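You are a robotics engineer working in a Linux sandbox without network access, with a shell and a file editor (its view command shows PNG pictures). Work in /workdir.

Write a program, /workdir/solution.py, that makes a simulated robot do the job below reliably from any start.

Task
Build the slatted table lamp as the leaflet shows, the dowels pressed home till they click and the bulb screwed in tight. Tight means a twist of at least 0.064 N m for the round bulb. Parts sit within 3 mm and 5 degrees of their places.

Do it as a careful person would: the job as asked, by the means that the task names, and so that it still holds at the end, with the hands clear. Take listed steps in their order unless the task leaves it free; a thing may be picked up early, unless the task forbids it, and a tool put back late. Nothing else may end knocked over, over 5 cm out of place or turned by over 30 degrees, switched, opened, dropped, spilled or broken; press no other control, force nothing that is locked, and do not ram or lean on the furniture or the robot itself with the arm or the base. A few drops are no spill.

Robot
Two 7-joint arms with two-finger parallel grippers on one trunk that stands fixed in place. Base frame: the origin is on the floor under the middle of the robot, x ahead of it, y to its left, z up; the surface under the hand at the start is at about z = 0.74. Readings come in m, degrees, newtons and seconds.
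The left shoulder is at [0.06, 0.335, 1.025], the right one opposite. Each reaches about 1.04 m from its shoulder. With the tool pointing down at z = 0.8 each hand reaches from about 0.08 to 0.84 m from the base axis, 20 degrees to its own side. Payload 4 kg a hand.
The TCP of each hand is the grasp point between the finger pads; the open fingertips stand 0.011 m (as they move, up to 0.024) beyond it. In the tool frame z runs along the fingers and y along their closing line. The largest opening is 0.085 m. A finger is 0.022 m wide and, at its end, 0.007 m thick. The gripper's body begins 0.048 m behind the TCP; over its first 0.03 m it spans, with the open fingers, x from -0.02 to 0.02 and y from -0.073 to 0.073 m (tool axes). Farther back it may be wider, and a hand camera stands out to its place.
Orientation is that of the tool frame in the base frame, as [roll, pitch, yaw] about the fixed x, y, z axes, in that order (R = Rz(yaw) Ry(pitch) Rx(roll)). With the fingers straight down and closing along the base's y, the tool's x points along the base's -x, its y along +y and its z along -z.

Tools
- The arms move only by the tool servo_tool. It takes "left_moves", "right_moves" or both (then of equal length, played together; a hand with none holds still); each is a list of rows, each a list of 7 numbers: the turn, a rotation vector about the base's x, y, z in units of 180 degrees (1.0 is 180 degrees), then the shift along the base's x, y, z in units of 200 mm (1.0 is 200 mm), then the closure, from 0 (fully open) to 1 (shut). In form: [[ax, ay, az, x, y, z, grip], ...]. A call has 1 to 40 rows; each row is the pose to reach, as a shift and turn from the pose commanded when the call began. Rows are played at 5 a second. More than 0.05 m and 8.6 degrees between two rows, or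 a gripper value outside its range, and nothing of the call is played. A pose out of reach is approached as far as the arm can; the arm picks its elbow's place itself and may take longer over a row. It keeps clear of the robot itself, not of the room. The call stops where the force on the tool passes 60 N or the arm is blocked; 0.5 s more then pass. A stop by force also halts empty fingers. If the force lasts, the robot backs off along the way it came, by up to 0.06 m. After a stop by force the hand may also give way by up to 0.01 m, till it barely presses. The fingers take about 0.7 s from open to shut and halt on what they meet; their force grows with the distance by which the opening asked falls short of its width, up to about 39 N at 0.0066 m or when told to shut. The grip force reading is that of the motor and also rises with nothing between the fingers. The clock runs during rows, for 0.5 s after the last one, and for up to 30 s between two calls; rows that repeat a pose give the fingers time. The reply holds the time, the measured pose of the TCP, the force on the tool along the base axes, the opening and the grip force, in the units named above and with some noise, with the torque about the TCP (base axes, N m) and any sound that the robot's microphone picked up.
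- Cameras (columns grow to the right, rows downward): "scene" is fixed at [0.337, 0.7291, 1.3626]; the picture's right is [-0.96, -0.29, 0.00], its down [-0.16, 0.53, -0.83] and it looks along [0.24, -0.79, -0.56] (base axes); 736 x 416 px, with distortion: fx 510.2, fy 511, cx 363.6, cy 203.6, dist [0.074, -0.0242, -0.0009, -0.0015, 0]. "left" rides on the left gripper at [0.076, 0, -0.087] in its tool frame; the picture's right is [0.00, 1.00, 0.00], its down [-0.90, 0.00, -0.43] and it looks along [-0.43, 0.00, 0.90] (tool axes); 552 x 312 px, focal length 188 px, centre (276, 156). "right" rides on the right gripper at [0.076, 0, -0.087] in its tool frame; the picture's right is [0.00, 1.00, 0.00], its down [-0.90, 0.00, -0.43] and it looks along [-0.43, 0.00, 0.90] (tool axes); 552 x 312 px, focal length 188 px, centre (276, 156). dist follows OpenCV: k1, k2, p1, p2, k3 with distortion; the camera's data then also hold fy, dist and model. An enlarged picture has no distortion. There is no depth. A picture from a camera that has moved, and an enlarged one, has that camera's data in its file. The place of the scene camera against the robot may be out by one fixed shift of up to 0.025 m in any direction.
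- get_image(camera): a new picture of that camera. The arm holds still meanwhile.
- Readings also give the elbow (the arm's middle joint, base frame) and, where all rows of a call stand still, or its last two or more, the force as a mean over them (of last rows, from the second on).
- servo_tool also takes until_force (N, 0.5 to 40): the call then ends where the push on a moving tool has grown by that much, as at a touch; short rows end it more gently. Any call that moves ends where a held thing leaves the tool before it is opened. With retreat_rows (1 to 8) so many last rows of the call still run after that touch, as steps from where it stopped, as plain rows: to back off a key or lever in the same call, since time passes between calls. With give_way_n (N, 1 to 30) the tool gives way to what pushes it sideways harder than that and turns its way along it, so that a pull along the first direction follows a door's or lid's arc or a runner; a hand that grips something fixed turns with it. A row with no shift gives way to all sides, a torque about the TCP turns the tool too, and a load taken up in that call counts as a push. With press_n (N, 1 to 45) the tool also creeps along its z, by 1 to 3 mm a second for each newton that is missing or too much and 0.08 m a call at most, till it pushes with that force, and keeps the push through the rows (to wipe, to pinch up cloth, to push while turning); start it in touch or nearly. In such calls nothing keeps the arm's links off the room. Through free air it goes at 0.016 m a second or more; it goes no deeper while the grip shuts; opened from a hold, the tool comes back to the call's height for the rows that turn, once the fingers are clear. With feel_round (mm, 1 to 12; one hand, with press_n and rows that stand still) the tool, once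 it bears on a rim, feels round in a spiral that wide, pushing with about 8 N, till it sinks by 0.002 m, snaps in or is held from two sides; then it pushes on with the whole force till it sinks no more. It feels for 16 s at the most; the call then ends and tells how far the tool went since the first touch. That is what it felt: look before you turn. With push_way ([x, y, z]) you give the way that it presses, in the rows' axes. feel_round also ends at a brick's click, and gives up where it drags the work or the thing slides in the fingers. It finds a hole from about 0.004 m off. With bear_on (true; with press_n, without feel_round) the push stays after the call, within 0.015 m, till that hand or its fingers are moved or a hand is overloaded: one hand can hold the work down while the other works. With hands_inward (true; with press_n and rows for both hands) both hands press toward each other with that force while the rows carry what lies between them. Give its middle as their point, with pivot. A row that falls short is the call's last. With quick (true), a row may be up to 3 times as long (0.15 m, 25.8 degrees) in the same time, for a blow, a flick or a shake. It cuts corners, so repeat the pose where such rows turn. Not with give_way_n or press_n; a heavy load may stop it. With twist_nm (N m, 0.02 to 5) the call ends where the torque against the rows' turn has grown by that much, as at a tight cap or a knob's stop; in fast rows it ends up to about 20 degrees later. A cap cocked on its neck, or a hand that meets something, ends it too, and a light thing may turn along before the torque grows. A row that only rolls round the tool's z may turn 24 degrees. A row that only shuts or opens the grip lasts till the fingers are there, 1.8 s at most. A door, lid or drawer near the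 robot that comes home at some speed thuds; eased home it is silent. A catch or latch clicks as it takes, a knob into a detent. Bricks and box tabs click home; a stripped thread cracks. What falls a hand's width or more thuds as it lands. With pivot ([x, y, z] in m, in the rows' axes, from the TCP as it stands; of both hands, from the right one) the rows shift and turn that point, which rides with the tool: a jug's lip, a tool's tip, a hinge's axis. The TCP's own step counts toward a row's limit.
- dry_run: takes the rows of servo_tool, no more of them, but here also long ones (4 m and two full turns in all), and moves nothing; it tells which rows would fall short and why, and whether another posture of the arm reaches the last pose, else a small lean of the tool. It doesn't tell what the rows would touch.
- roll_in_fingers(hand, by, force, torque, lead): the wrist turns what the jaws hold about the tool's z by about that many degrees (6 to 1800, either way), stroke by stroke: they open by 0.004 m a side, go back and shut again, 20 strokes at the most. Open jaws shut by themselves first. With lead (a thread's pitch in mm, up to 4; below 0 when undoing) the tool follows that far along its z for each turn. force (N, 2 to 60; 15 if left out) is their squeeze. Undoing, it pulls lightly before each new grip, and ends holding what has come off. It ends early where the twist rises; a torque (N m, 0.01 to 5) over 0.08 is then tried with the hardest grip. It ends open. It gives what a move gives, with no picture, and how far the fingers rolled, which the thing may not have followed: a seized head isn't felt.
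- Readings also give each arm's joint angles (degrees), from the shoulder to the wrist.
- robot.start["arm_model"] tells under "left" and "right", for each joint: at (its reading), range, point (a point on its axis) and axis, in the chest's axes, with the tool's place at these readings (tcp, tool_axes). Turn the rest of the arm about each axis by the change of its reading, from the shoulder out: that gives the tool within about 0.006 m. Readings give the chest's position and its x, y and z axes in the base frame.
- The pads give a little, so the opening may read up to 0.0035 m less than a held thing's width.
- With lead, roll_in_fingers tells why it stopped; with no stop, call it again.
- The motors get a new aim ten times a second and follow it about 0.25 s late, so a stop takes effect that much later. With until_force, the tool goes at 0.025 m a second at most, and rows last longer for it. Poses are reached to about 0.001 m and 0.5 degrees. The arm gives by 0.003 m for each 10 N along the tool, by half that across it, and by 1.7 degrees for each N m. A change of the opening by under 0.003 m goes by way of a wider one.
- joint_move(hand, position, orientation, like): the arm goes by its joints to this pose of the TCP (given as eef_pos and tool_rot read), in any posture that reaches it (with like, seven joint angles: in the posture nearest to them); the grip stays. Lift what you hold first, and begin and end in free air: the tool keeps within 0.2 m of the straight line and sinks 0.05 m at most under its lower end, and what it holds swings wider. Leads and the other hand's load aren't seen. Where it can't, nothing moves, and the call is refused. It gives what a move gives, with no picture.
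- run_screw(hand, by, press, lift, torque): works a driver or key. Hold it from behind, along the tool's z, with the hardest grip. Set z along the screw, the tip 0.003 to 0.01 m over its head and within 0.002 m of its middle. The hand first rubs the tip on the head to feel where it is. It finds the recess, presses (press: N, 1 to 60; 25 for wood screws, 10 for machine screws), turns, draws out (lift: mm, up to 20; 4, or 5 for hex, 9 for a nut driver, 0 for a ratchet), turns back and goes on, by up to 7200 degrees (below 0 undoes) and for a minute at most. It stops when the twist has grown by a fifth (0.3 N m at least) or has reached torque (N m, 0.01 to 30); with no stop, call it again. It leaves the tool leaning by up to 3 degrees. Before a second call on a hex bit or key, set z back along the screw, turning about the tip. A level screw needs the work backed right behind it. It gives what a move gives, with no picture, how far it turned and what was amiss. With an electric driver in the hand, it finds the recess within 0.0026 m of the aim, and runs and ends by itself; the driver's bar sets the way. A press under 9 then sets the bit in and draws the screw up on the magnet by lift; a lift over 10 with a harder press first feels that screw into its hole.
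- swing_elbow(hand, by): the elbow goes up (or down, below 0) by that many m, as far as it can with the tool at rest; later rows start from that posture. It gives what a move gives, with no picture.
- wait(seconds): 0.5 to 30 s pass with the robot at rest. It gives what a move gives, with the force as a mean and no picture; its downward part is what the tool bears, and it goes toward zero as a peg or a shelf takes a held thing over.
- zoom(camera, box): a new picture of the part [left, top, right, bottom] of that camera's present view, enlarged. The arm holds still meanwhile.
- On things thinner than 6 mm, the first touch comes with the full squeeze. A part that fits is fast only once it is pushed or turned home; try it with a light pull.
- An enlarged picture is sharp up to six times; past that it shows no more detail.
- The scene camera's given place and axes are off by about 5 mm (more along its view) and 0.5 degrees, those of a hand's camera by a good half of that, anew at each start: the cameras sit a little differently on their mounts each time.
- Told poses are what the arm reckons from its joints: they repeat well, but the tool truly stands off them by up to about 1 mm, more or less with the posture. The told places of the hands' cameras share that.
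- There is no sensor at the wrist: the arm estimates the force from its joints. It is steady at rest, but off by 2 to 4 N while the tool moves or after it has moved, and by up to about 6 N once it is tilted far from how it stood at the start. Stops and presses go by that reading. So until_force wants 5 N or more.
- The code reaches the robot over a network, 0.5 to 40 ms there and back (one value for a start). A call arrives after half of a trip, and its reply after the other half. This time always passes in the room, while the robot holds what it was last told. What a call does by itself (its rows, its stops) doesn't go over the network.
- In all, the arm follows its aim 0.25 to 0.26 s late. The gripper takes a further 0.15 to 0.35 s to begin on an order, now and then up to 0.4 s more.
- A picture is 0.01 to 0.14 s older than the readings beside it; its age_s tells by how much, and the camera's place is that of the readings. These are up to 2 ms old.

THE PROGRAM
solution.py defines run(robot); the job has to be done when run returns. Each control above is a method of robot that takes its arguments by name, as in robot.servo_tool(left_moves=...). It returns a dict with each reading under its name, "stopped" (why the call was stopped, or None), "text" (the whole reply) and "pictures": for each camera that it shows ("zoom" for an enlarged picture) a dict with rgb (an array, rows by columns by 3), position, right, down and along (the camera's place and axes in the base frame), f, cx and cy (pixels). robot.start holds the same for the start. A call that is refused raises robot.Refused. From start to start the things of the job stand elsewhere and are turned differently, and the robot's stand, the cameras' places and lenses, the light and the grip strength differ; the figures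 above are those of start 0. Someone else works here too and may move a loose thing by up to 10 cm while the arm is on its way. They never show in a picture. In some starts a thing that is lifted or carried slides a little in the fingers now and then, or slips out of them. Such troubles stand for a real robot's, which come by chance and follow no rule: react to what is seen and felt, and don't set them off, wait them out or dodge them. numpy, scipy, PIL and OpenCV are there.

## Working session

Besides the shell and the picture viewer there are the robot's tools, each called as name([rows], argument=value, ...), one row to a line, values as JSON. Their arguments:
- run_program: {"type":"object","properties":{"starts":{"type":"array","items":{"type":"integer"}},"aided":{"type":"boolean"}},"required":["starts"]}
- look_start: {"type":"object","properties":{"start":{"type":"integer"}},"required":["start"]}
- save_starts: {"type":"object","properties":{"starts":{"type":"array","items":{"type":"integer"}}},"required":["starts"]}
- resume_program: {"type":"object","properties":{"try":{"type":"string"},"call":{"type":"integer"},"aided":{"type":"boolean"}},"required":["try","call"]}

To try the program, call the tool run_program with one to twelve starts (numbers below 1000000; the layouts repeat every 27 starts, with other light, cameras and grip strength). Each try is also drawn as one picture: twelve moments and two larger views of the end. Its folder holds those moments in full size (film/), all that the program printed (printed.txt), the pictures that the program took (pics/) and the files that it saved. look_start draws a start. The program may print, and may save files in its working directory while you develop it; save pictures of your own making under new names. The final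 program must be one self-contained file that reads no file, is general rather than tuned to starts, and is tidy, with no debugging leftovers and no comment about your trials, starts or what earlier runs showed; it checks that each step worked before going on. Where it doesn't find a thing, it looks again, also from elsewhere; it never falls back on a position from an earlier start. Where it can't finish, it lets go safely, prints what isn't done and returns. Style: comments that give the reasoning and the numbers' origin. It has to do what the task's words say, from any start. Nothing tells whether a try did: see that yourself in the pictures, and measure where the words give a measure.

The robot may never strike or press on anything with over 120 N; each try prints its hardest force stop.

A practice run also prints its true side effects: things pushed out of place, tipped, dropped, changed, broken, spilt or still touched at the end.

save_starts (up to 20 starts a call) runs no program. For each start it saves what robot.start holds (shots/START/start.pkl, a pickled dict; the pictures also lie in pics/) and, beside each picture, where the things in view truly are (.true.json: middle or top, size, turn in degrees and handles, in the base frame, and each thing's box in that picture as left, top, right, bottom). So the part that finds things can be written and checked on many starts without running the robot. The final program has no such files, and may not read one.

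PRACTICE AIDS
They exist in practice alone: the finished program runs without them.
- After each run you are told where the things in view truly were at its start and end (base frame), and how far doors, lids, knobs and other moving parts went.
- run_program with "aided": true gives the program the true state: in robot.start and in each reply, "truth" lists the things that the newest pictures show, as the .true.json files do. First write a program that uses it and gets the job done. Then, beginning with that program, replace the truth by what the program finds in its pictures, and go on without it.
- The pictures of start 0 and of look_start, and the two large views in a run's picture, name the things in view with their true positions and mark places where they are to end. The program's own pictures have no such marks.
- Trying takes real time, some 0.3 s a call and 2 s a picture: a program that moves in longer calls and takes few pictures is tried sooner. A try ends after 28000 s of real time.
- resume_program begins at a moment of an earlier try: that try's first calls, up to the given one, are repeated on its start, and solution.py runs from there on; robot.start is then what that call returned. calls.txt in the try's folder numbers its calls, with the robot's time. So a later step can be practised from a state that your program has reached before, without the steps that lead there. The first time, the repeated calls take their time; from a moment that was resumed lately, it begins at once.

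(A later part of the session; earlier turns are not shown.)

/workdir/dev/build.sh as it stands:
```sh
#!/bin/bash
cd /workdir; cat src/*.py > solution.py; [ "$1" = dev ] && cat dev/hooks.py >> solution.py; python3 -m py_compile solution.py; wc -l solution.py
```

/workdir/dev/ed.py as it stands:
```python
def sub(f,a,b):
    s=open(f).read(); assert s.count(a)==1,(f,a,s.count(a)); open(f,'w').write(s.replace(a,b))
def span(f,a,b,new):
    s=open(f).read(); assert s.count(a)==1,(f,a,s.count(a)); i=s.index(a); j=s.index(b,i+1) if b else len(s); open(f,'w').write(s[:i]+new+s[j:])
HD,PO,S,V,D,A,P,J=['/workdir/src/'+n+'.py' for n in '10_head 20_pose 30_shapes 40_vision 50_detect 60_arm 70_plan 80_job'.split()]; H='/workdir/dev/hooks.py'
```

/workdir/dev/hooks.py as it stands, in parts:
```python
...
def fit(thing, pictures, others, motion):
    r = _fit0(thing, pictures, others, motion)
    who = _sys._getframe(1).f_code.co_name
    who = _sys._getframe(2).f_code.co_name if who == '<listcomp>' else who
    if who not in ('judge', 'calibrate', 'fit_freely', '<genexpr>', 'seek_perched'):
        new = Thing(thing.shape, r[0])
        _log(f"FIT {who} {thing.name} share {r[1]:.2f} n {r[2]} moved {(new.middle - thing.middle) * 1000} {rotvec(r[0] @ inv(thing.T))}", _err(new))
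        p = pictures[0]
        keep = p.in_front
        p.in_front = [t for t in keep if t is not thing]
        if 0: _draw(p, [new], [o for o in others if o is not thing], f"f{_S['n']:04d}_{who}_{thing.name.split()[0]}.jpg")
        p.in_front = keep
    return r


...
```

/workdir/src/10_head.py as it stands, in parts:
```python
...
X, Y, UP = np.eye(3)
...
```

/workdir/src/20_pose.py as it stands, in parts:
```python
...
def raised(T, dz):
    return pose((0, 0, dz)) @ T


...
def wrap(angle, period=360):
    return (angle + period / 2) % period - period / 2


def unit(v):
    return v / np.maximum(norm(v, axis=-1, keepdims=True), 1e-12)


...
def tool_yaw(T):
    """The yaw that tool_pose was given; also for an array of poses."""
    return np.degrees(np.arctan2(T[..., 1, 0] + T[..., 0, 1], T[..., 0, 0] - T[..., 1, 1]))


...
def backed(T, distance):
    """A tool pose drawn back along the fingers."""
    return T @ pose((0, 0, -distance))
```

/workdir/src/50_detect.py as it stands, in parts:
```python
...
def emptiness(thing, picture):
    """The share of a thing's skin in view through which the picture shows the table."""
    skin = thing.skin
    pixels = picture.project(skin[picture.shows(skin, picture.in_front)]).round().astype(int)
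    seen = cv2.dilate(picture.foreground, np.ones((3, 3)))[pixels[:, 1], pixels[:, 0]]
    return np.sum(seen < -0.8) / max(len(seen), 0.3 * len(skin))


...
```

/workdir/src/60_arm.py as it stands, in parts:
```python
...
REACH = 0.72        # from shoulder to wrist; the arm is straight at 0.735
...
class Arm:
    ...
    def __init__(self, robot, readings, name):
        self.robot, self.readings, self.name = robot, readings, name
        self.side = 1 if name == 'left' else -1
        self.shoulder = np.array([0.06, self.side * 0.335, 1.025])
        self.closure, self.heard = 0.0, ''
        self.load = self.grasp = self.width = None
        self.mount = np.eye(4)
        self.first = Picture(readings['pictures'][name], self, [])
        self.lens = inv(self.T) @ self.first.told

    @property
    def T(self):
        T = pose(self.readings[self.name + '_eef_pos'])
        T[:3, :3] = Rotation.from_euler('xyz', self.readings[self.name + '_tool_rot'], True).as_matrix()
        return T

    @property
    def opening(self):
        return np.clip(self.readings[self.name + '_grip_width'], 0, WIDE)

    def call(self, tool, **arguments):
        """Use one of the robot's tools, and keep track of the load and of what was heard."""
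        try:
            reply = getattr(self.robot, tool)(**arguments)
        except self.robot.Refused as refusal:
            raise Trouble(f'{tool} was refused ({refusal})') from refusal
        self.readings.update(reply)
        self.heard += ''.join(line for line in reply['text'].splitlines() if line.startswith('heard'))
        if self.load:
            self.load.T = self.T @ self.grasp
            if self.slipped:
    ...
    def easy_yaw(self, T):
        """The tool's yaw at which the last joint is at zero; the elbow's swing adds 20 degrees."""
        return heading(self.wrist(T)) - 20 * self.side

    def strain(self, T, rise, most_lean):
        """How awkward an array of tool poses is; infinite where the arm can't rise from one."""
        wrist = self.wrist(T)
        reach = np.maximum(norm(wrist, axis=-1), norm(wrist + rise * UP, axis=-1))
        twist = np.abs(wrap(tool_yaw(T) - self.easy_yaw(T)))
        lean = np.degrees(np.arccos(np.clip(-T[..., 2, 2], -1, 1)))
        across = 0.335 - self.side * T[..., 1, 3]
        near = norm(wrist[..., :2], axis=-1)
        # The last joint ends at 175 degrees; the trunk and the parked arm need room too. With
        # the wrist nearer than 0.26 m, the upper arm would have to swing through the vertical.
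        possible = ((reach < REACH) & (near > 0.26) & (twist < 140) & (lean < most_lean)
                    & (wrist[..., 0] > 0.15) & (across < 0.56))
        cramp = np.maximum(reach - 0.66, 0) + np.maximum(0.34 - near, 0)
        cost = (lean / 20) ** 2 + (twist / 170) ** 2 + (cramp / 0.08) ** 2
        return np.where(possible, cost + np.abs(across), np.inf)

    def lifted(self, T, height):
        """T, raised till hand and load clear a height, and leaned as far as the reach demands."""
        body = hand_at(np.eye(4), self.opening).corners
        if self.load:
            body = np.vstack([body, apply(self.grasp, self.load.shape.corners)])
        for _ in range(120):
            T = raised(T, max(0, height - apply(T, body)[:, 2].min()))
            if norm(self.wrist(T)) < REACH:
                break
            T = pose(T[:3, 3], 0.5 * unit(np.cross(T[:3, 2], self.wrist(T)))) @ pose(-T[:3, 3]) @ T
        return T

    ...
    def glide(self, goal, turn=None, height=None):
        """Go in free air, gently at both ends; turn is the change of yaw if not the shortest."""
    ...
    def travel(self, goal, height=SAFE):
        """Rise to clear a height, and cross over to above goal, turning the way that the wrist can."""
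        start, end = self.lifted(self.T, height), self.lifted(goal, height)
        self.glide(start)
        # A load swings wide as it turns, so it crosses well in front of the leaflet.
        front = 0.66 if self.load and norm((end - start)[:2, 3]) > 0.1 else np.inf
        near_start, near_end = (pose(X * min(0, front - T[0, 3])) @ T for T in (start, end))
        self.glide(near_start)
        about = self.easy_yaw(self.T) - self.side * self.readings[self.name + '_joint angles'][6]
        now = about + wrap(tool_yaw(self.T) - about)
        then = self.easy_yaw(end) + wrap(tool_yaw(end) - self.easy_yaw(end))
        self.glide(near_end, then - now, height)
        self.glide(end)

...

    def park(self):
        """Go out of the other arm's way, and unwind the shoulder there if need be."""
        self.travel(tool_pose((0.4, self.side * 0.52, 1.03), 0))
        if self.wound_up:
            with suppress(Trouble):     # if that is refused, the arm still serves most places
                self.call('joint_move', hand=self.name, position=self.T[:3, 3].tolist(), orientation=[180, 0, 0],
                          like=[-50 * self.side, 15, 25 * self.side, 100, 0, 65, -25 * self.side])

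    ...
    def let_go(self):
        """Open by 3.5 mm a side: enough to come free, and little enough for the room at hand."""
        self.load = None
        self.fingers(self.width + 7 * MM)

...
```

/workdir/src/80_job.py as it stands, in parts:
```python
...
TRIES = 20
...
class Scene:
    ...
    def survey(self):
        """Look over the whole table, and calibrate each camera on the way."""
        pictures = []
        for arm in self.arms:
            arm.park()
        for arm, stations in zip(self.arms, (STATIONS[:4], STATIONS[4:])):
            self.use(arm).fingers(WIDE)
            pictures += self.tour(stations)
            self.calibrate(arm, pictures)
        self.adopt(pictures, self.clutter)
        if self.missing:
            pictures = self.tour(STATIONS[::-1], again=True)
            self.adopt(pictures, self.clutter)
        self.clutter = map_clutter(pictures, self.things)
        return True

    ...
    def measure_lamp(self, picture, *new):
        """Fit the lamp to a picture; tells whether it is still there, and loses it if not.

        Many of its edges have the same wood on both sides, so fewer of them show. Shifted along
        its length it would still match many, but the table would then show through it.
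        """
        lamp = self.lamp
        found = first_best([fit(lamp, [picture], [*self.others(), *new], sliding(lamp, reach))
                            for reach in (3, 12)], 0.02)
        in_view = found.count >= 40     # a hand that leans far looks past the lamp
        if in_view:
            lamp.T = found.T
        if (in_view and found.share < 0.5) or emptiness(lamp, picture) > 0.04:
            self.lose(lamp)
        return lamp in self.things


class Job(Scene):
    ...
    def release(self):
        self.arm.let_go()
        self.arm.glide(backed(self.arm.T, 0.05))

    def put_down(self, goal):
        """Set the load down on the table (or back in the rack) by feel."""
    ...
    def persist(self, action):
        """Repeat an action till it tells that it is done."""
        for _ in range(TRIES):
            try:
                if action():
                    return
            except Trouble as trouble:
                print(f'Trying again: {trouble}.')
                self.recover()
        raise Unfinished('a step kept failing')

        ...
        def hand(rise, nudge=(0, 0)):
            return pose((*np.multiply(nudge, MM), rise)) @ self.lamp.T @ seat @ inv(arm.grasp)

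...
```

```bash
cd /workdir && awk '/does not enter/{c++} c==1' runs/017_start170/log.txt | sed 's/  */ /g;s/\[ /[/g' | grep -v "measure_load" | cut -c1-150 | sed -n 12,50p
```

```text
 270 655.0 . l4 [605.8 145.3 825.6] [180. -35. -59.] F [1. -0.9 0.8] w16.7 j1 -25 j2 53 j7 34 
 271 656.9 . l7 [606.2 145.2 926.8] [180. -35. -59.] F [0.6 1.3 1.2] w16.7 j1 -30 j2 45 j7 34 
 271 656.9 > seek_strays
 271 656.9 > bring dowel
 271 656.9 > seek_strays
 271 656.9 > pick left dowel at [618.1 123.6 745. ] grip [-22.4 0. 49.5] lean 35/55 yaw -59/-135 spare 14
 272 658.6 . l4 [595.7 159.4 927. ] [180. -35. -58.] F [0.6 -1.3 1.1] w16.7 j1 -33 j2 44 j7 35 
 274 660.2 . l3 [595.6 159.2 926.9] [-180. -35. -59.] F [1.1 -0.8 1.1] w24.1 j1 -33 j2 44 j7 35 
 275 660.2 FIT measure dowel share 1.00 n 69 moved [0.1 0.7 0. ] [0. 0. 0.1] err [0.2 0.3 0. ] tilt 90.0/90
 276 666.1 . l27u6 [611.4 135.6 808.4] [-180. -35. -59.] F [0.5 -0.6 2.7] w24.1 j1 -22 j2 54 j7 34 
 277 666.1 FIT measure dowel share 1.00 n 73 moved [0.2 -0. 0. ] [-0. 0. -0.] err [0.4 0.3 0. ] tilt 90.0/90
 278 669.3 . l13u6 [626.6 110.6 767.7] [-180. -35. -59.] F [1.4 0. 2.7] w24.1 j1 -16 j2 58 j7 32 
 279 670.8 . l3 [626.7 110.6 767.7] [-180. -35. -59.] F [1.5 0.1 2.3] w9.5 j1 -16 j2 58 j7 32 
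 280 672.3 . l5 [626.5 111.3 797.3] [-180. -35. -59.] F [1.5 -0.8 -0.5] w9.5 j1 -17 j2 56 j7 32 
 280 672.3 > insert dowel [66. -46. 10.]y-60 0.0000
 281 674.4 . l8 [626.4 111.3 927.5] [180. -35. -58.] F [1.9 0. 0.4] w9.5 j1 -23 j2 45 j7 31 
 282 681.5 . l33 [584. 28.5 949.5] [180. 55. -135.] F [3. 0.5 1.2] w9.5 j1 44 j2 53 j7 54 
 283 681.5 FIT measure_lamp base share 1.00 n 11 moved [0.5 1.1 0. ] [0. 0. 0.] err [1.9 0.3 0. ] yaw 0.4 tilt 0.0/0
 283 681.5 FIT measure_lamp base share 1.00 n 11 moved [0.4 1.1 0. ] [0. 0. -0.1] err [1.8 0.4 0. ] yaw 0.4 tilt 0.0/0
 284 687.8 . l28u6 [584.2 28. 823.8] [180. 55. -135.] F [2.1 1.3 2.7] w9.5 j1 45 j2 64 j7 42 
 285 687.8 FIT measure_lamp base share 0.97 n 118 moved [-0.4 1.1 0. ] [0. 0. 0.] err [1. 0.4 0. ] yaw 0.4 tilt 0.0/0
 285 687.8 FIT measure_lamp base share 0.98 n 118 moved [-0.4 1.2 0. ] [0. 0. 0.4] err [1. 0.4 0. ] yaw 0.8 tilt 0.0/0
 285 687.8 > lose base[562. -20. 810.]
 286 689.3 . l4 [584. 27.5 843.4] [-180. 55. -135.] F [2. 0.2 1.5] w9.5 j1 45 j2 62 j7 44 
 286 689.3 > seek_strays
 287 691.2 . l7 [583.9 28.1 948.8] [180. 55. -135.] F [2.3 -0.2 0.6] w9.5 j1 45 j2 53 j7 54 
 288 699.7 . l40 [526.6 -19.4 1031.2] [-180. -1. -0.] F [1.2 0. 0.4] w9.5 j1 29 j2 40 j7 -44 
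 289 700.4 . l1 [526.6 -19.4 1031.2] [-180. -1. -0.] F [1.2 -0.1 0.3] w9.5 j1 29 j2 40 j7 -44 
 290 700.4 DISC 1 wanted 1 pics 0.5s: base[562 -19 810]
 291 709.5 . l40 [583.3 29.3 948.9] [-180. 55. -134.] F [1.4 0.2 1.6] w9.5 j1 44 j2 53 j7 53 
 292 710.2 . l1 [583.3 29.2 948.9] [-180. 55. -134.] F [1.3 0.2 1.3] w9.5 j1 44 j2 53 j7 53 
 293 710.2 FIT measure_lamp base share 1.00 n 13 moved [0.6 -0.3 0. ] [0. 0. -0.1] err [1.8 0.4 0. ] yaw 0.4 tilt 0.0/0
 293 710.2 FIT measure_lamp base share 1.00 n 13 moved [0.6 -0.3 0. ] [0. 0. -0.1] err [1.8 0.4 0. ] yaw 0.4 tilt 0.0/0
 294 716.5 . l28u6 [583.2 30. 823.9] [-180. 55. -135.] F [1.6 0.2 1.9] w9.5 j1 45 j2 64 j7 42 
 295 716.5 FIT measure_lamp base share 0.97 n 116 moved [-0.1 -0.4 0. ] [0. 0. 0.3] err [1.2 0.2 0. ] yaw 0.8 tilt 0.0/0
 295 716.5 FIT measure_lamp base share 0.97 n 116 moved [-0. -0.4 0. ] [0. 0. 0.3] err [1.2 0.2 0. ] yaw 0.8 tilt 0.0/0
 295 716.5 > lose base[562. -20. 810.]
 296 717.9 . l4 [583. 29.5 843.6] [-180. 55. -134.] F [2.1 1. -0.5] w9.5 j1 45 j2 62 j7 44 
 296 717.9 > seek_strays
```

```bash
cd /workdir && bash -c "awk '\$1>=196 && \$1<=209' runs/017_start171/log.txt | grep -v FIT | sed 's/  */ /g;s/\[ /[/g' | cut -c1-130"; sed -n 205,211p runs/017_start171/calls.txt | cut -c1-200; echo; awk '$1>=520 && $1<=570' runs/017_start165/log.txt | grep -v "FIT\| \. [lr]" | sed 's/  */ /g;s/\[ /[/g' | cut -c1-130 | head -40
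```

```text
 196 422.9 . l3 [648.8 231.4 1024.1] [-180. -10. -23.] F [-1.1 -2.7 -0.4] w0.0 j1 41 j2 52 j7 -131 
 196 422.9 !! Trouble the dowel slipped out of the fingers
 196 422.9 > recover
 197 424.6 . l3 [648.8 231.4 1024.1] [-180. -10. -23.] F [-1.5 -2. 0. ] w16.8 j1 41 j2 52 j7 -131 
 197 424.6 > lose dowel[651. 231. 965.]
 198 425.9 . l4 [645.5 232.8 1044.1] [-180. -10. -23.] F [-0.2 -0.6 -0.2] w16.8 j1 41 j2 51 j7 -132 
 198 425.9 > seek_strays
 199 428.2 . l9 [574.4 230.6 1022.1] [-180. -9. 0.] F [0.9 -1. -0.5] w16.8 j1 54 j2 52 j7 -148 
 200 428.2 DISC 1 wanted 1 pics 0.3s: dowel[625 224 745]
 201 430.9 . l9 [574.6 381.2 1022.5] [-180. -9. 0.] F [-2.6 -1.6 -1. ] w16.8 j1 37 j2 49 j7 -131 
 203 434.3 . l14 [574.2 80.9 1022.1] [180. -9. 0.] F [-0.9 -1.9 -1.2] w16.8 j1 64 j2 57 j7 -168 
 205 439.5 . l23 [511.6 262.6 1034. ] [-180. -0. -90.] F [-0.2 -2.5 -1. ] w16.8 j1 53 j2 38 j7 -63 
 207 442.1 . l10 [682.4 260.2 1038. ] [-160. 0. -90.] F [-0.9 -1.5 -0.1] w16.8 j1 42 j2 45 j7 -65 
 208 442.1 PERCH dowel 13.4s [626.9 227.4 746.4] err [-0.1 1.4 1.4] tilt 89.9/90
 208 442.1 > bring dowel
 208 442.1 > seek_strays
 208 442.1 > pick left dowel at [625.2 223.9 745. ] grip [-22.4 0. 49.5] lean 35/55 yaw 67/-45 spare 14
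 209 463.1 . l40 [651.3 262.1 954.9] [160. 14. 24.] F [-0.8 -0.8 -0.5] w16.8 j1 21 j2 66 j7 -175 
205 439.5 s servo_tool
206 439.5 s get_image
207 442.1 s servo_tool
208 442.1 s get_image
209 463.1 s servo_tool
210 464.5 s servo_tool
211 465.2 s servo_tool

 524 1152.1 > put_down [465.5 329.5 822. ]y-120
 526 1157.0 TEXT ["left joints allow a turn about the tool's z of: [240.0, -220.0]", 'heard: thud', 'stopped in row 11 (left hand)
 526 1157.0 !! Trouble the long slat slipped out of the fingers
 526 1157.0 > recover
 527 1158.7 > lose long slat[457. 361. 936.]
 528 1160.0 > seek_strays
 530 1163.0 DISC 1 wanted 1 pics 0.4s: long slat[466 386 752]
 530 1163.0 > bring long slat
 530 1163.0 > seek_strays
 530 1163.0 > free long slat[466. 386. 752.]
 530 1163.0 > relocate long slat[466. 386. 752.]
 530 1163.0 > pick left long slat at [466.1 385.6 752. ] grip [-51. 16.8 11. ] lean 45/45 yaw -104/-60 spare 14
 539 1185.1 > put_down [510.5 274.5 822. ]y-150
 540 1187.1 TEXT ["left joints allow a turn about the tool's z of: [150.0, -340.0]", 'stopped in row 8 (left hand): the held thing
 540 1187.1 !! Trouble the long slat slipped out of the fingers
 540 1187.1 > recover
 541 1188.8 > lose long slat[466. 387. 911.]
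 542 1190.2 > seek_strays
 544 1197.3 DISC 1 wanted 1 pics 0.4s: long slat[462 372 752]
 544 1197.3 > bring long slat
 544 1197.3 > seek_strays
 544 1197.3 > free long slat[462. 372. 752.]
 544 1197.3 > relocate long slat[462. 372. 752.]
 544 1197.3 > pick left long slat at [462.2 372.1 752. ] grip [-51. 16.8 11. ] lean 45/45 yaw -103/-60 spare 14
 553 1219.5 > put_down [510.5 274.5 822. ]y30
 559 1237.8 > release
 561 1240.8 < relocate True cpu 0.6
 561 1240.8 > bring long slat
 561 1240.8 > seek_strays
 561 1240.8 > free long slat[520. 280. 822.]
 561 1240.8 > relocate long slat[520. 280. 822.]
 561 1240.8 > pick left long slat at [520. 280. 822.] grip [-71.4 0. 28.4] lean 45/45 yaw 30/-60 spare 14
 563 1248.9 off [-4. -0.4 -2. ] [-1.7 -2.8 -1.6]
 564 1249.8 off [-4. -0.7 -1.5] [-1.1 -2.5 -1.1]
 568 1252.6 off [19.9 13.5 25.7] [-0.5 -8.5 2.5]
 569 1253.3 off [-18.3 -11. -22.1] [0. -0.1 0.5]
 569 1253.3 !! Trouble the hand met something on its way to the long slat
 569 1253.3 > recover
 570 1254.1 off [-8.7 -6.9 -14.6] [-0.1 -0.5 -0.1]
 570 1254.1 > bring long slat
```

```bash
cd /workdir && python3 - <<'E'
exec(open('/workdir/dev/ed.py').read())
span(A,'    def strain(self, T, rise, most_lean):','    def lifted(self','''    def reaches(self, T):
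        """Whether the arm is long enough for some tool poses, and its wrist bends far enough.

        The wrist bends by 117 degrees, of which 9 are kept in hand. The forearm stands off the
        line from the shoulder by an angle that follows from its 0.314 m and the upper arm's 0.421 m.
        """
        wrist = self.wrist(T)
        reach = norm(wrist, axis=-1)
        forearm = np.arccos(np.clip((reach ** 2 + 0.314 ** 2 - 0.421 ** 2) / (2 * 0.314 * reach), -1, 1))
        bend = np.arccos(np.clip(np.sum(unit(wrist) * T[..., :3, 2], -1), -1, 1)) - forearm
        return (reach < REACH) & (np.degrees(bend) < 108)

    def strain(self, T, rise, most_lean):
        """How awkward some tool poses are; infinite where the hand can't rise or back off from one."""
        wrist = self.wrist(T)
        reach, near = norm(wrist + rise * UP, axis=-1), norm(wrist[..., :2], axis=-1)
        twist = np.abs(wrap(tool_yaw(T) - self.easy_yaw(T)))
        lean = np.degrees(np.arccos(np.clip(-T[..., 2, 2], -1, 1)))
        across = 0.335 - self.side * T[..., 1, 3]
        # The last joint ends at 175 degrees; the trunk and the parked arm need room too. With
        # the wrist nearer than 0.26 m, the upper arm would have to swing through the vertical.
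        possible = (self.reaches(T) & self.reaches(raised(T, rise)) & self.reaches(backed(T, 0.05))
                    & (near > 0.26) & (twist < 140) & (lean < most_lean) & (wrist[..., 0] > 0.15) & (across < 0.56))
        cramp = np.maximum(reach - 0.66, 0) + np.maximum(0.34 - near, 0)
        # Trouble twice within 80 mm and 20 degrees of one pose is no chance: others are then better.
        failures = sum((norm((T - other)[..., :2, 3], axis=-1) < 0.08)
                       & (norm((T - other)[..., :3, :3], axis=(-2, -1)) < 0.5) for other in self.failed)
        cost = (lean / 20) ** 2 + (twist / 170) ** 2 + (cramp / 0.08) ** 2 + 3 * np.maximum(failures - 1, 0)
        return np.where(possible, cost + np.abs(across), np.inf)

''')
sub(A,"            if norm(self.wrist(T)) < REACH:\n","            if self.reaches(T):\n")
sub(A,"        self.mount = np.eye(4)\n","        self.mount = np.eye(4)          # how far the camera truly sits off its told pose\n        self.failed = []                # where the hand was at each trouble of the present step\n")
sub(A,'''        about = self.easy_yaw(self.T) - self.side * self.readings[self.name + '_joint angles'][6]
        now = about + wrap(tool_yaw(self.T) - about)
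''','''        now = self.joint_yaw + wrap(tool_yaw(self.T) - self.joint_yaw)
''')
span(A,"    @property\n    def wound_up","    def park",'''    @property
    def joint_yaw(self):
        """The tool's yaw as the last joint tells it, which unlike the pose counts whole turns."""
        return self.easy_yaw(self.T) - self.side * self.readings[self.name + '_joint angles'][6]

    @property
    def wound_up(self):
        """Whether the joints have drifted from the posture in which they serve the whole table:
        the second one above zero, the first one well within its range, and the elbow up."""
        first, second = self.readings[self.name + '_joint angles'][:2]
        return second < 0 or abs(first) > 110 or abs(wrap(tool_yaw(self.T) - self.joint_yaw)) > 60

''')
sub(A,"and unwind the shoulder there if need be","and unwind the joints there if need be")
sub(J,'''        if (in_view and found.share < 0.5) or emptiness(lamp, picture) > 0.04:
''','''        if (in_view and found.share < 0.5) or (found.share < 0.9 and emptiness(lamp, picture) > 0.04):
''')
sub(J,'''        self.arm.let_go()
        self.arm.glide(backed(self.arm.T, 0.05))
''','''        self.arm.let_go()
        with suppress(Trouble):     # the part is in place even if the hand falls short of this
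            self.arm.glide(backed(self.arm.T, 0.05))
''')
sub(J,'''        for _ in range(TRIES):
            try:''','''        for arm in self.arms:
            arm.failed = []
        for _ in range(TRIES):
            try:''')
sub(J,'''                print(f'Trying again: {trouble}.')
''','''                print(f'Trying again: {trouble}.')
                self.arm.failed.append(self.arm.T)
''')
sub(H,"'<genexpr>', 'seek_perched')","'<genexpr>', 'seek_perched', 'on_the_base')")
E
cat /tmp/q.py; cat /tmp/p.py | head -50
```

```text
src=open('/tmp/p.py').read(); exec(src[:src.index('for s in (range')])
import copy
class J2(J):
    def lose(s,t):
        if sys._getframe(1).f_code.co_name!='shove': J.lose(s,t)
name=sys.argv[1]; shape=SH[name]; rng=np.random.default_rng(int(sys.argv[2]))
for s in list(W)[:12]:
    j=J2(R); j.log=[]; j.things=[Thing(SH[n],T) for n,T in W[s][0]]; j.clutter=W[s][1]; j.missing=[]
    j.persist(j.place_base)
    k=max(i for i,st in enumerate(STEPS) if st.shape is shape)
    while j.done<k: j.persist(j.advance)
    state=[(t.shape,t.T) for t in j.things]; out=[]
    for trial in range(3):
        j.things=[Thing(*a) for a in state]; j.done=k; j.missing=[]; j.last_seen={}; j.log=[]
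        part=j.known(name)[0]; a,b=part.middle,j.lamp.middle
        while True:
            xy=(a+(b-a)*rng.random())[:2]+rng.normal(0,0.06,2); part.T=flat(*xy,TABLE,rng.uniform(0,360))@POSTURES[name][1][0]
            g=gap(part,j.others(part))
            if 0<g<(0.003 if trial==0 else 1) and part.distance(j.clutter)>0 and xy[0]>0.3: break
        t0=time.time()
        try: j.persist(j.advance)
        except Unfinished as e: j.log.append('FAIL '+str(e)[:12])
        out.append(f'({xy[0]:.2f},{xy[1]:.2f} g{g*1000:.0f} {time.time()-t0:.0f}s) '+' '.join(j.log[:6]))
    print(s,' | '.join(out),flush=True)
exec(open('/workdir/dev/off.py').read())
W=pickle.load(open('/tmp/worlds.pkl','rb')); SH={s.name:s for s in (BASE,RACK,FRAME,TUBE,BULB,DOWEL,LONG,SHORT)}
class R: start=pickle.load(open('/workdir/shots/0/start.pkl','rb'))
def desc(p):
    a=p.thing.T@p.grasp.hand; b=p.goal@inv(p.grasp.held)
    return f"{p.arm.name[0]}{p.thing.name[:2]}{norm(tool_lean(a)):.0f}/{norm(tool_lean(b)):.0f}"+('T' if p.spare<0.01 else '')
class J(Job):
    def pick(s,p): s.p=p; s.log.append(desc(p))
    def put_down(s,g): s.p.thing.T=g; s.log[-1]='MOVE:'+s.log[-1]
    def insert(s,step,seat,md):
        d=least_drop(s.lamp.T@seat@inv(s.p.grasp.held),s.p.grasp.width,s.others(s.p.thing),md)
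        if d: s.log[-1]+=f"d{d*1000:.0f}"
        s.p.thing.T=s.p.goal; s.lose(s.p.thing); s.fast=True
    def inspect(s,step): return 0
    def use(s,arm):
        class A:
            def __getattr__(a,n): return lambda *x,**k: True
        for n in ('travel','fingers','feel','glide'): setattr(arm,n,lambda *x,**k: True)
        s.log.append('SHOVE'); return arm
    def measure(s,t): pass
for s in (range(27,39) if len(sys.argv)<2 else map(int,sys.argv[1:])):
    t0=time.time(); j=J(R); j.log=[]; j.things=[Thing(SH[n],T) for n,T in W[s][0]]; j.clutter=W[s][1]; j.missing=[]
    try:
        j.persist(j.place_base)
        while j.done<15: j.persist(j.advance)
    except Unfinished as e: j.log.append('FAIL '+str(e))
    print(s,round(time.time()-t0),j.lamp.T[:2,3].round(2),' '.join(j.log))
```

```bash
cd /workdir && (timeout 550 python3 /tmp/q.py dowel 1 > /tmp/qd.txt 2>&1 &); timeout 500 python3 /tmp/p.py | cut -c1-260; sleep 20; cut -c1-260 /tmp/qd.txt
```

```text
27 4 [0.48 0.  ] MOVE:llo0/0 MOVE:rba0/0 ldo10/10 ldo10/10 ldo10/10 ldo10/10 lbu10/10 ltu0/0 llo0/0d38 llo0/0d38 rsh0/0d35 rsh0/0d35 llo0/0d18 llo0/0d18 rsh0/0 rsh0/0 rfr0/0
28 4 [ 0.5  -0.02] MOVE:llo0/0 MOVE:rba0/0 ldo10/10 ldo10/10 ldo10/10 ldo10/10 lbu0/0 rtu10/10 llo0/0d38 llo0/0d38 rsh0/0d35 rsh0/0d35 llo0/0d18 llo0/0d18 rsh0/0 rsh0/0 rfr0/0
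29 4 [0.45 0.01] MOVE:rsh0/0 ldo10/10 ldo10/10 ldo10/10 ldo10/10 lbu0/0 ltu0/0 llo0/0d38 llo0/0d38 rsh0/0d35 rsh0/0d35 llo0/0d18 llo0/0d18 rsh0/0 rsh0/0 rfr0/0
30 4 [0.54 0.04] MOVE:rbu0/0 MOVE:lba0/0 ldo10/10 ldo10/10 ldo10/10 ldo10/10 rbu0/0 ltu0/0 llo0/0d38 llo0/0d38 rsh0/0d35 lsh10/10d35 llo0/0d18 llo0/0d18 rsh0/0 rsh0/0 rfr0/0
31 5 [ 0.56 -0.02] MOVE:llo0/0 MOVE:rba0/0 ldo10/10 ldo10/10 ldo10/10 ldo10/10 lbu0/0 rtu0/0 llo0/0d38 llo0/0d38 rsh10/10d35 rsh0/0d35 llo0/0d18 llo0/0d18 rsh0/0 MOVE:lsh16/0 lsh0/0 rfr0/0
32 4 [ 0.54 -0.02] MOVE:rsh0/0 MOVE:rba0/0 ldo10/10 ldo10/10 ldo10/10 ldo10/10 lbu0/0 ltu0/0 llo0/0d38 llo0/0d38 rsh0/0d35 rsh0/0d35 llo0/0d18 MOVE:llo13/10 llo0/0d18 rsh0/0 rsh0/0 rfr0/0
33 4 [ 0.48 -0.02] MOVE:rlo0/0 MOVE:rba0/0 ldo10/10 ldo10/10 ldo10/10 ldo10/10 lbu0/0 rtu10/10 llo0/0d38 llo0/0d38 rsh0/0d35 rsh0/0d35 llo0/0d18 rlo0/0d18 rsh0/0 rsh0/0 rfr20/20
34 4 [ 0.4 -0.1] MOVE:rba0/0 ldo10/10 ldo10/10 ldo10/10 ldo10/10 lbu0/0 rtu0/0 rlo0/0d38 rlo10/10d39 rsh0/0d35 rsh0/0d35 llo0/0d18 llo0/0d18 rsh0/0 rsh0/0 rfr0/0
35 4 [ 0.54 -0.04] MOVE:lsh10/10 MOVE:rba0/0 ldo10/10 ldo10/10 ldo10/10 ldo10/10 rbu10/10 rtu0/0 rlo0/0d38 llo0/0d38 rsh0/0d35 rsh0/0d35 llo0/0d18 llo10/10d20 lsh0/0 rsh0/0 rfr0/0
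36 4 [ 0.56 -0.02] MOVE:rba0/0 ldo10/10 ldo10/10 ldo10/10 ldo10/10 lbu0/0 rtu0/0 rlo20/20d40 llo0/0d38 rsh0/0d35 rsh0/0d35 llo0/0d18 llo0/0d18 rsh0/0 rsh0/0 rfr0/0
27 (0.62,0.27 g2 0s) ldo35/55 | (0.49,0.13 g19 0s) ldo35/55 | (0.55,0.11 g13 0s) rdo45/45
28 (0.70,0.25 g1 1s) ldo45/45T | (0.70,0.16 g13 7s) MOVE:llo20/20 rdo45/45 | (0.50,0.13 g24 0s) ldo45/45Traceback (most recent call last):
  File "<string>", line 835, in call
AttributeError: type object 'R' has no attribute 'get_image'

During handling of the above exception, another exception occurred:

Traceback (most recent call last):
  File "/tmp/p.py", line 25, in <module>
    while j.done<15: j.persist(j.advance)
                     ~~~~~~~~~^^^^^^^^^^^
  File "<string>", line 1564, in persist
  File "<string>", line 1799, in advance
  File "<string>", line 1290, in seek_strays
  File "<string>", line 1229, in view
  File "<string>", line 1010, in photo
  File "<string>", line 836, in call
AttributeError: type object 'R' has no attribute 'Refused'
```

```bash
cd /workdir && sed -i "s/    def measure(s,t): pass/    def measure(s,t): pass\n    def lose(s,t):\n        if sys._getframe(1).f_code.co_name!='shove': Job.lose(s,t)/" /tmp/p.py && sed -i 's/^class J2(J):/class J2(J):\n    pass\nclass J3(J):/' /tmp/q.py && timeout 500 python3 /tmp/p.py 37 38 | cut -c1-260; grep -h "> pick" runs/016_start145/log.txt | sed 's/  */ /g' | cut -c1-130; cut -c1-230 /tmp/qd.txt
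```

```text
37 15 [0.44 0.04] MOVE:rsh0/0 MOVE:lba10/10T ldo10/10 ldo10/10 ldo10/10 ldo10/10 rbu0/0 ltu0/0 llo0/0d38 llo0/0d38 rsh0/0d35 rsh0/0d35 llo0/0d18 SHOVE llo0/0 rsh0/0 rsh0/0 rfr0/0
38 4 [ 0.5  -0.08] MOVE:llo0/0 MOVE:rba0/0 ldo10/10 ldo10/10 ldo10/10 ldo10/10 rbu0/0 rtu0/0 llo0/0d38 llo0/0d38 rsh0/0d35 rsh0/0d35 llo0/0Td18 llo0/0d18 rsh0/0 rsh0/0 rfr0/0
 37 104.7 > pick right short slat at [420.4 41.4 751. ] grip [ 0. 0. 28.2] lean 0/0 yaw 91/30 spare 14
 56 161.8 > pick left base at [713.4 27. 768. ] grip [-1.4 1.5 59.6] lean 10/10 yaw -45/-46 spare 8
 76 203.3 > pick left dowel at [771.6 210.2 811. ] grip [ 0.6 2.2 123.9] lean 10/10 yaw -15/-60 spare 14
 104 250.2 > pick left dowel at [771.6 250.2 811. ] grip [ 0.6 2.2 123.9] lean 10/10 yaw -15/-60 spare 14
 128 293.1 > pick left dowel at [771.6 290.3 811. ] grip [ 0.6 2.2 123.9] lean 10/10 yaw -15/-60 spare 14
 153 337.1 > pick left dowel at [771.6 330. 811. ] grip [ 0.6 2.2 123.9] lean 10/10 yaw -15/-45 spare 14
 177 379.2 > pick right bulb at [ 687.2 -184.3 776. ] grip [ 0. 0. 59.1] lean 0/0 yaw 30/60 spare 14
 212 511.9 > pick left tube shade at [470.8 170. 792. ] grip [ 0. 0. 96.2] lean 0/0 yaw -45/-61 spare 14
 235 555.4 > pick left long slat at [558.9 225.2 751. ] grip [-54. 0. 28.2] lean 0/0 yaw -72/-0 spare 14
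 272 629.8 > pick left long slat at [411.1 320.7 751. ] grip [-54. 0. 28.2] lean 0/0 yaw -79/-1 spare 14
 297 676.2 > pick right short slat at [ 505.2 -142.9 751. ] grip [-0. -0. 28.2] lean 0/0 yaw 98/89 spare 14
 320 719.7 > pick right short slat at [ 621. -101.7 751. ] grip [ 0. 0. 28.2] lean 0/0 yaw 10/89 spare 14
 342 759.6 > pick left long slat at [654.1 231.5 751. ] grip [-42. 0. 28.2] lean 0/0 yaw -94/-1 spare 14
 375 846.9 > pick left long slat at [719.5 147.9 751. ] grip [-54. 0. 28.2] lean 0/0 yaw -91/-1 spare 14
 401 895.1 > pick right short slat at [ 460. -300. 751.] grip [ 0. 0. 28.2] lean 0/0 yaw 30/89 spare 14
 424 936.6 > pick right short slat at [ 541.7 -392.8 751. ] grip [ 0. 0. 28.2] lean 0/0 yaw 23/89 spare 14
 449 979.5 > pick right frame at [ 728.1 -322.9 749. ] grip [-68. 0. 27.9] lean 0/0 yaw -20/89 spare 14
27 (0.62,0.27 g2 0s) ldo35/55 | (0.49,0.13 g19 0s) ldo35/55 | (0.55,0.11 g13 0s) rdo45/45
28 (0.70,0.25 g1 1s) ldo45/45T | (0.70,0.16 g13 7s) MOVE:llo20/20 rdo45/45 | (0.50,0.13 g24 0s) ldo45/45
```

```bash
cd /workdir && sleep 30; cut -c1-230 /tmp/qd.txt; pgrep -fa q.py; timeout 400 python3 /tmp/q.py dowel 1 2>&1 | cut -c1-230
```

```text
27 (0.62,0.27 g2 0s) ldo35/55 | (0.49,0.13 g19 0s) ldo35/55 | (0.55,0.11 g13 0s) rdo45/45
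28 (0.70,0.25 g1 1s) ldo45/45T | (0.70,0.16 g13 7s) MOVE:llo20/20 rdo45/45 | (0.50,0.13 g24 0s) ldo45/45
29 (0.48,0.14 g1 0s) ldo45/45 | (0.55,0.08 g4 0s) rdo45/45 | (0.81,0.45 g5 94s) SHOVE SHOVE SHOVE SHOVE SHOVE SHOVE
30 (0.64,0.35 g1 0s) ldo35/55 | (0.53,-0.08 g3 0s) rdo35/55 | (0.57,0.17 g11 0s) ldo35/55
31 (0.53,0.07 g2 8s) SHOVE ldo45/45 | (0.64,0.07 g7 0s) ldo35/55 | (0.66,0.12 g1 1s) ldo45/45
32 (0.60,0.11 g3 0s) ldo45/45 | (0.70,0.24 g1 0s) ldo45/45 | (0.70,0.30 g29 0s) ldo45/45
33 (0.64,0.16 g2 1s) ldo45/45 | (0.63,-0.04 g22 0s) rdo45/45 | (0.58,0.11 g10 4s) MOVE:ldo0/0 ldo45/45
34 (0.60,0.02 g0 0s) rdo35/55 | (0.59,-0.08 g47 0s) rdo45/45 | (0.55,-0.04 g15 1s) ldo45/45
35 (0.56,0.15 g1 0s) rdo55/35 | (0.63,0.07 g2 4s) MOVE:ldo0/0 ldo35/55 | (0.85,0.25 g12 0s) ldo45/45
9727 timeout 550 python3 /tmp/q.py dowel 1
27 (0.62,0.27 g2 0s) ldo35/55 | (0.49,0.13 g19 0s) ldo35/55 | (0.55,0.11 g13 0s) rdo45/45
28 (0.70,0.25 g1 1s) ldo45/45T | (0.70,0.16 g13 6s) MOVE:llo20/20 rdo45/45 | (0.50,0.13 g24 0s) ldo45/45
29 (0.48,0.14 g1 0s) ldo45/45 | (0.55,0.08 g4 0s) rdo45/45 | (0.81,0.45 g5 96s) SHOVE SHOVE SHOVE SHOVE SHOVE SHOVE
30 (0.64,0.35 g1 0s) ldo35/55 | (0.53,-0.08 g3 0s) rdo35/55 | (0.57,0.17 g11 0s) ldo35/55
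31 (0.53,0.07 g2 7s) SHOVE ldo45/45 | (0.64,0.07 g7 0s) ldo35/55 | (0.66,0.12 g1 1s) ldo45/45
32 (0.60,0.11 g3 0s) ldo45/45 | (0.70,0.24 g1 0s) ldo45/45 | (0.70,0.30 g29 0s) ldo45/45
33 (0.64,0.16 g2 0s) ldo45/45 | (0.63,-0.04 g22 0s) rdo45/45 | (0.58,0.11 g10 3s) MOVE:ldo0/0 ldo45/45
34 (0.60,0.02 g0 0s) rdo35/55 | (0.59,-0.08 g47 0s) rdo45/45 | (0.55,-0.04 g15 1s) ldo45/45
35 (0.56,0.15 g1 0s) rdo55/35 | (0.63,0.07 g2 3s) MOVE:ldo0/0 ldo35/55 | (0.85,0.25 g12 0s) ldo45/45
36 (0.58,0.28 g2 4s) MOVE:llo0/0 ldo45/45 | (0.63,0.22 g8 0s) ldo45/45 | (0.61,0.32 g2 0s) ldo35/55
37 (0.61,0.21 g2 0s) ldo45/45 | (0.87,0.37 g47 59s) SHOVE SHOVE SHOVE SHOVE SHOVE SHOVE | (0.64,0.11 g16 0s) ldo35/55
38 (0.62,0.02 g1 4s) MOVE:ldo0/0T ldo35/55 | (0.53,0.07 g27 0s) ldo45/45 | (0.51,0.12 g48 0s) rdo45/45
```

```bash
cd /workdir && pkill -f q.py; bash dev/build.sh dev
```

```text
2075 solution.py
```

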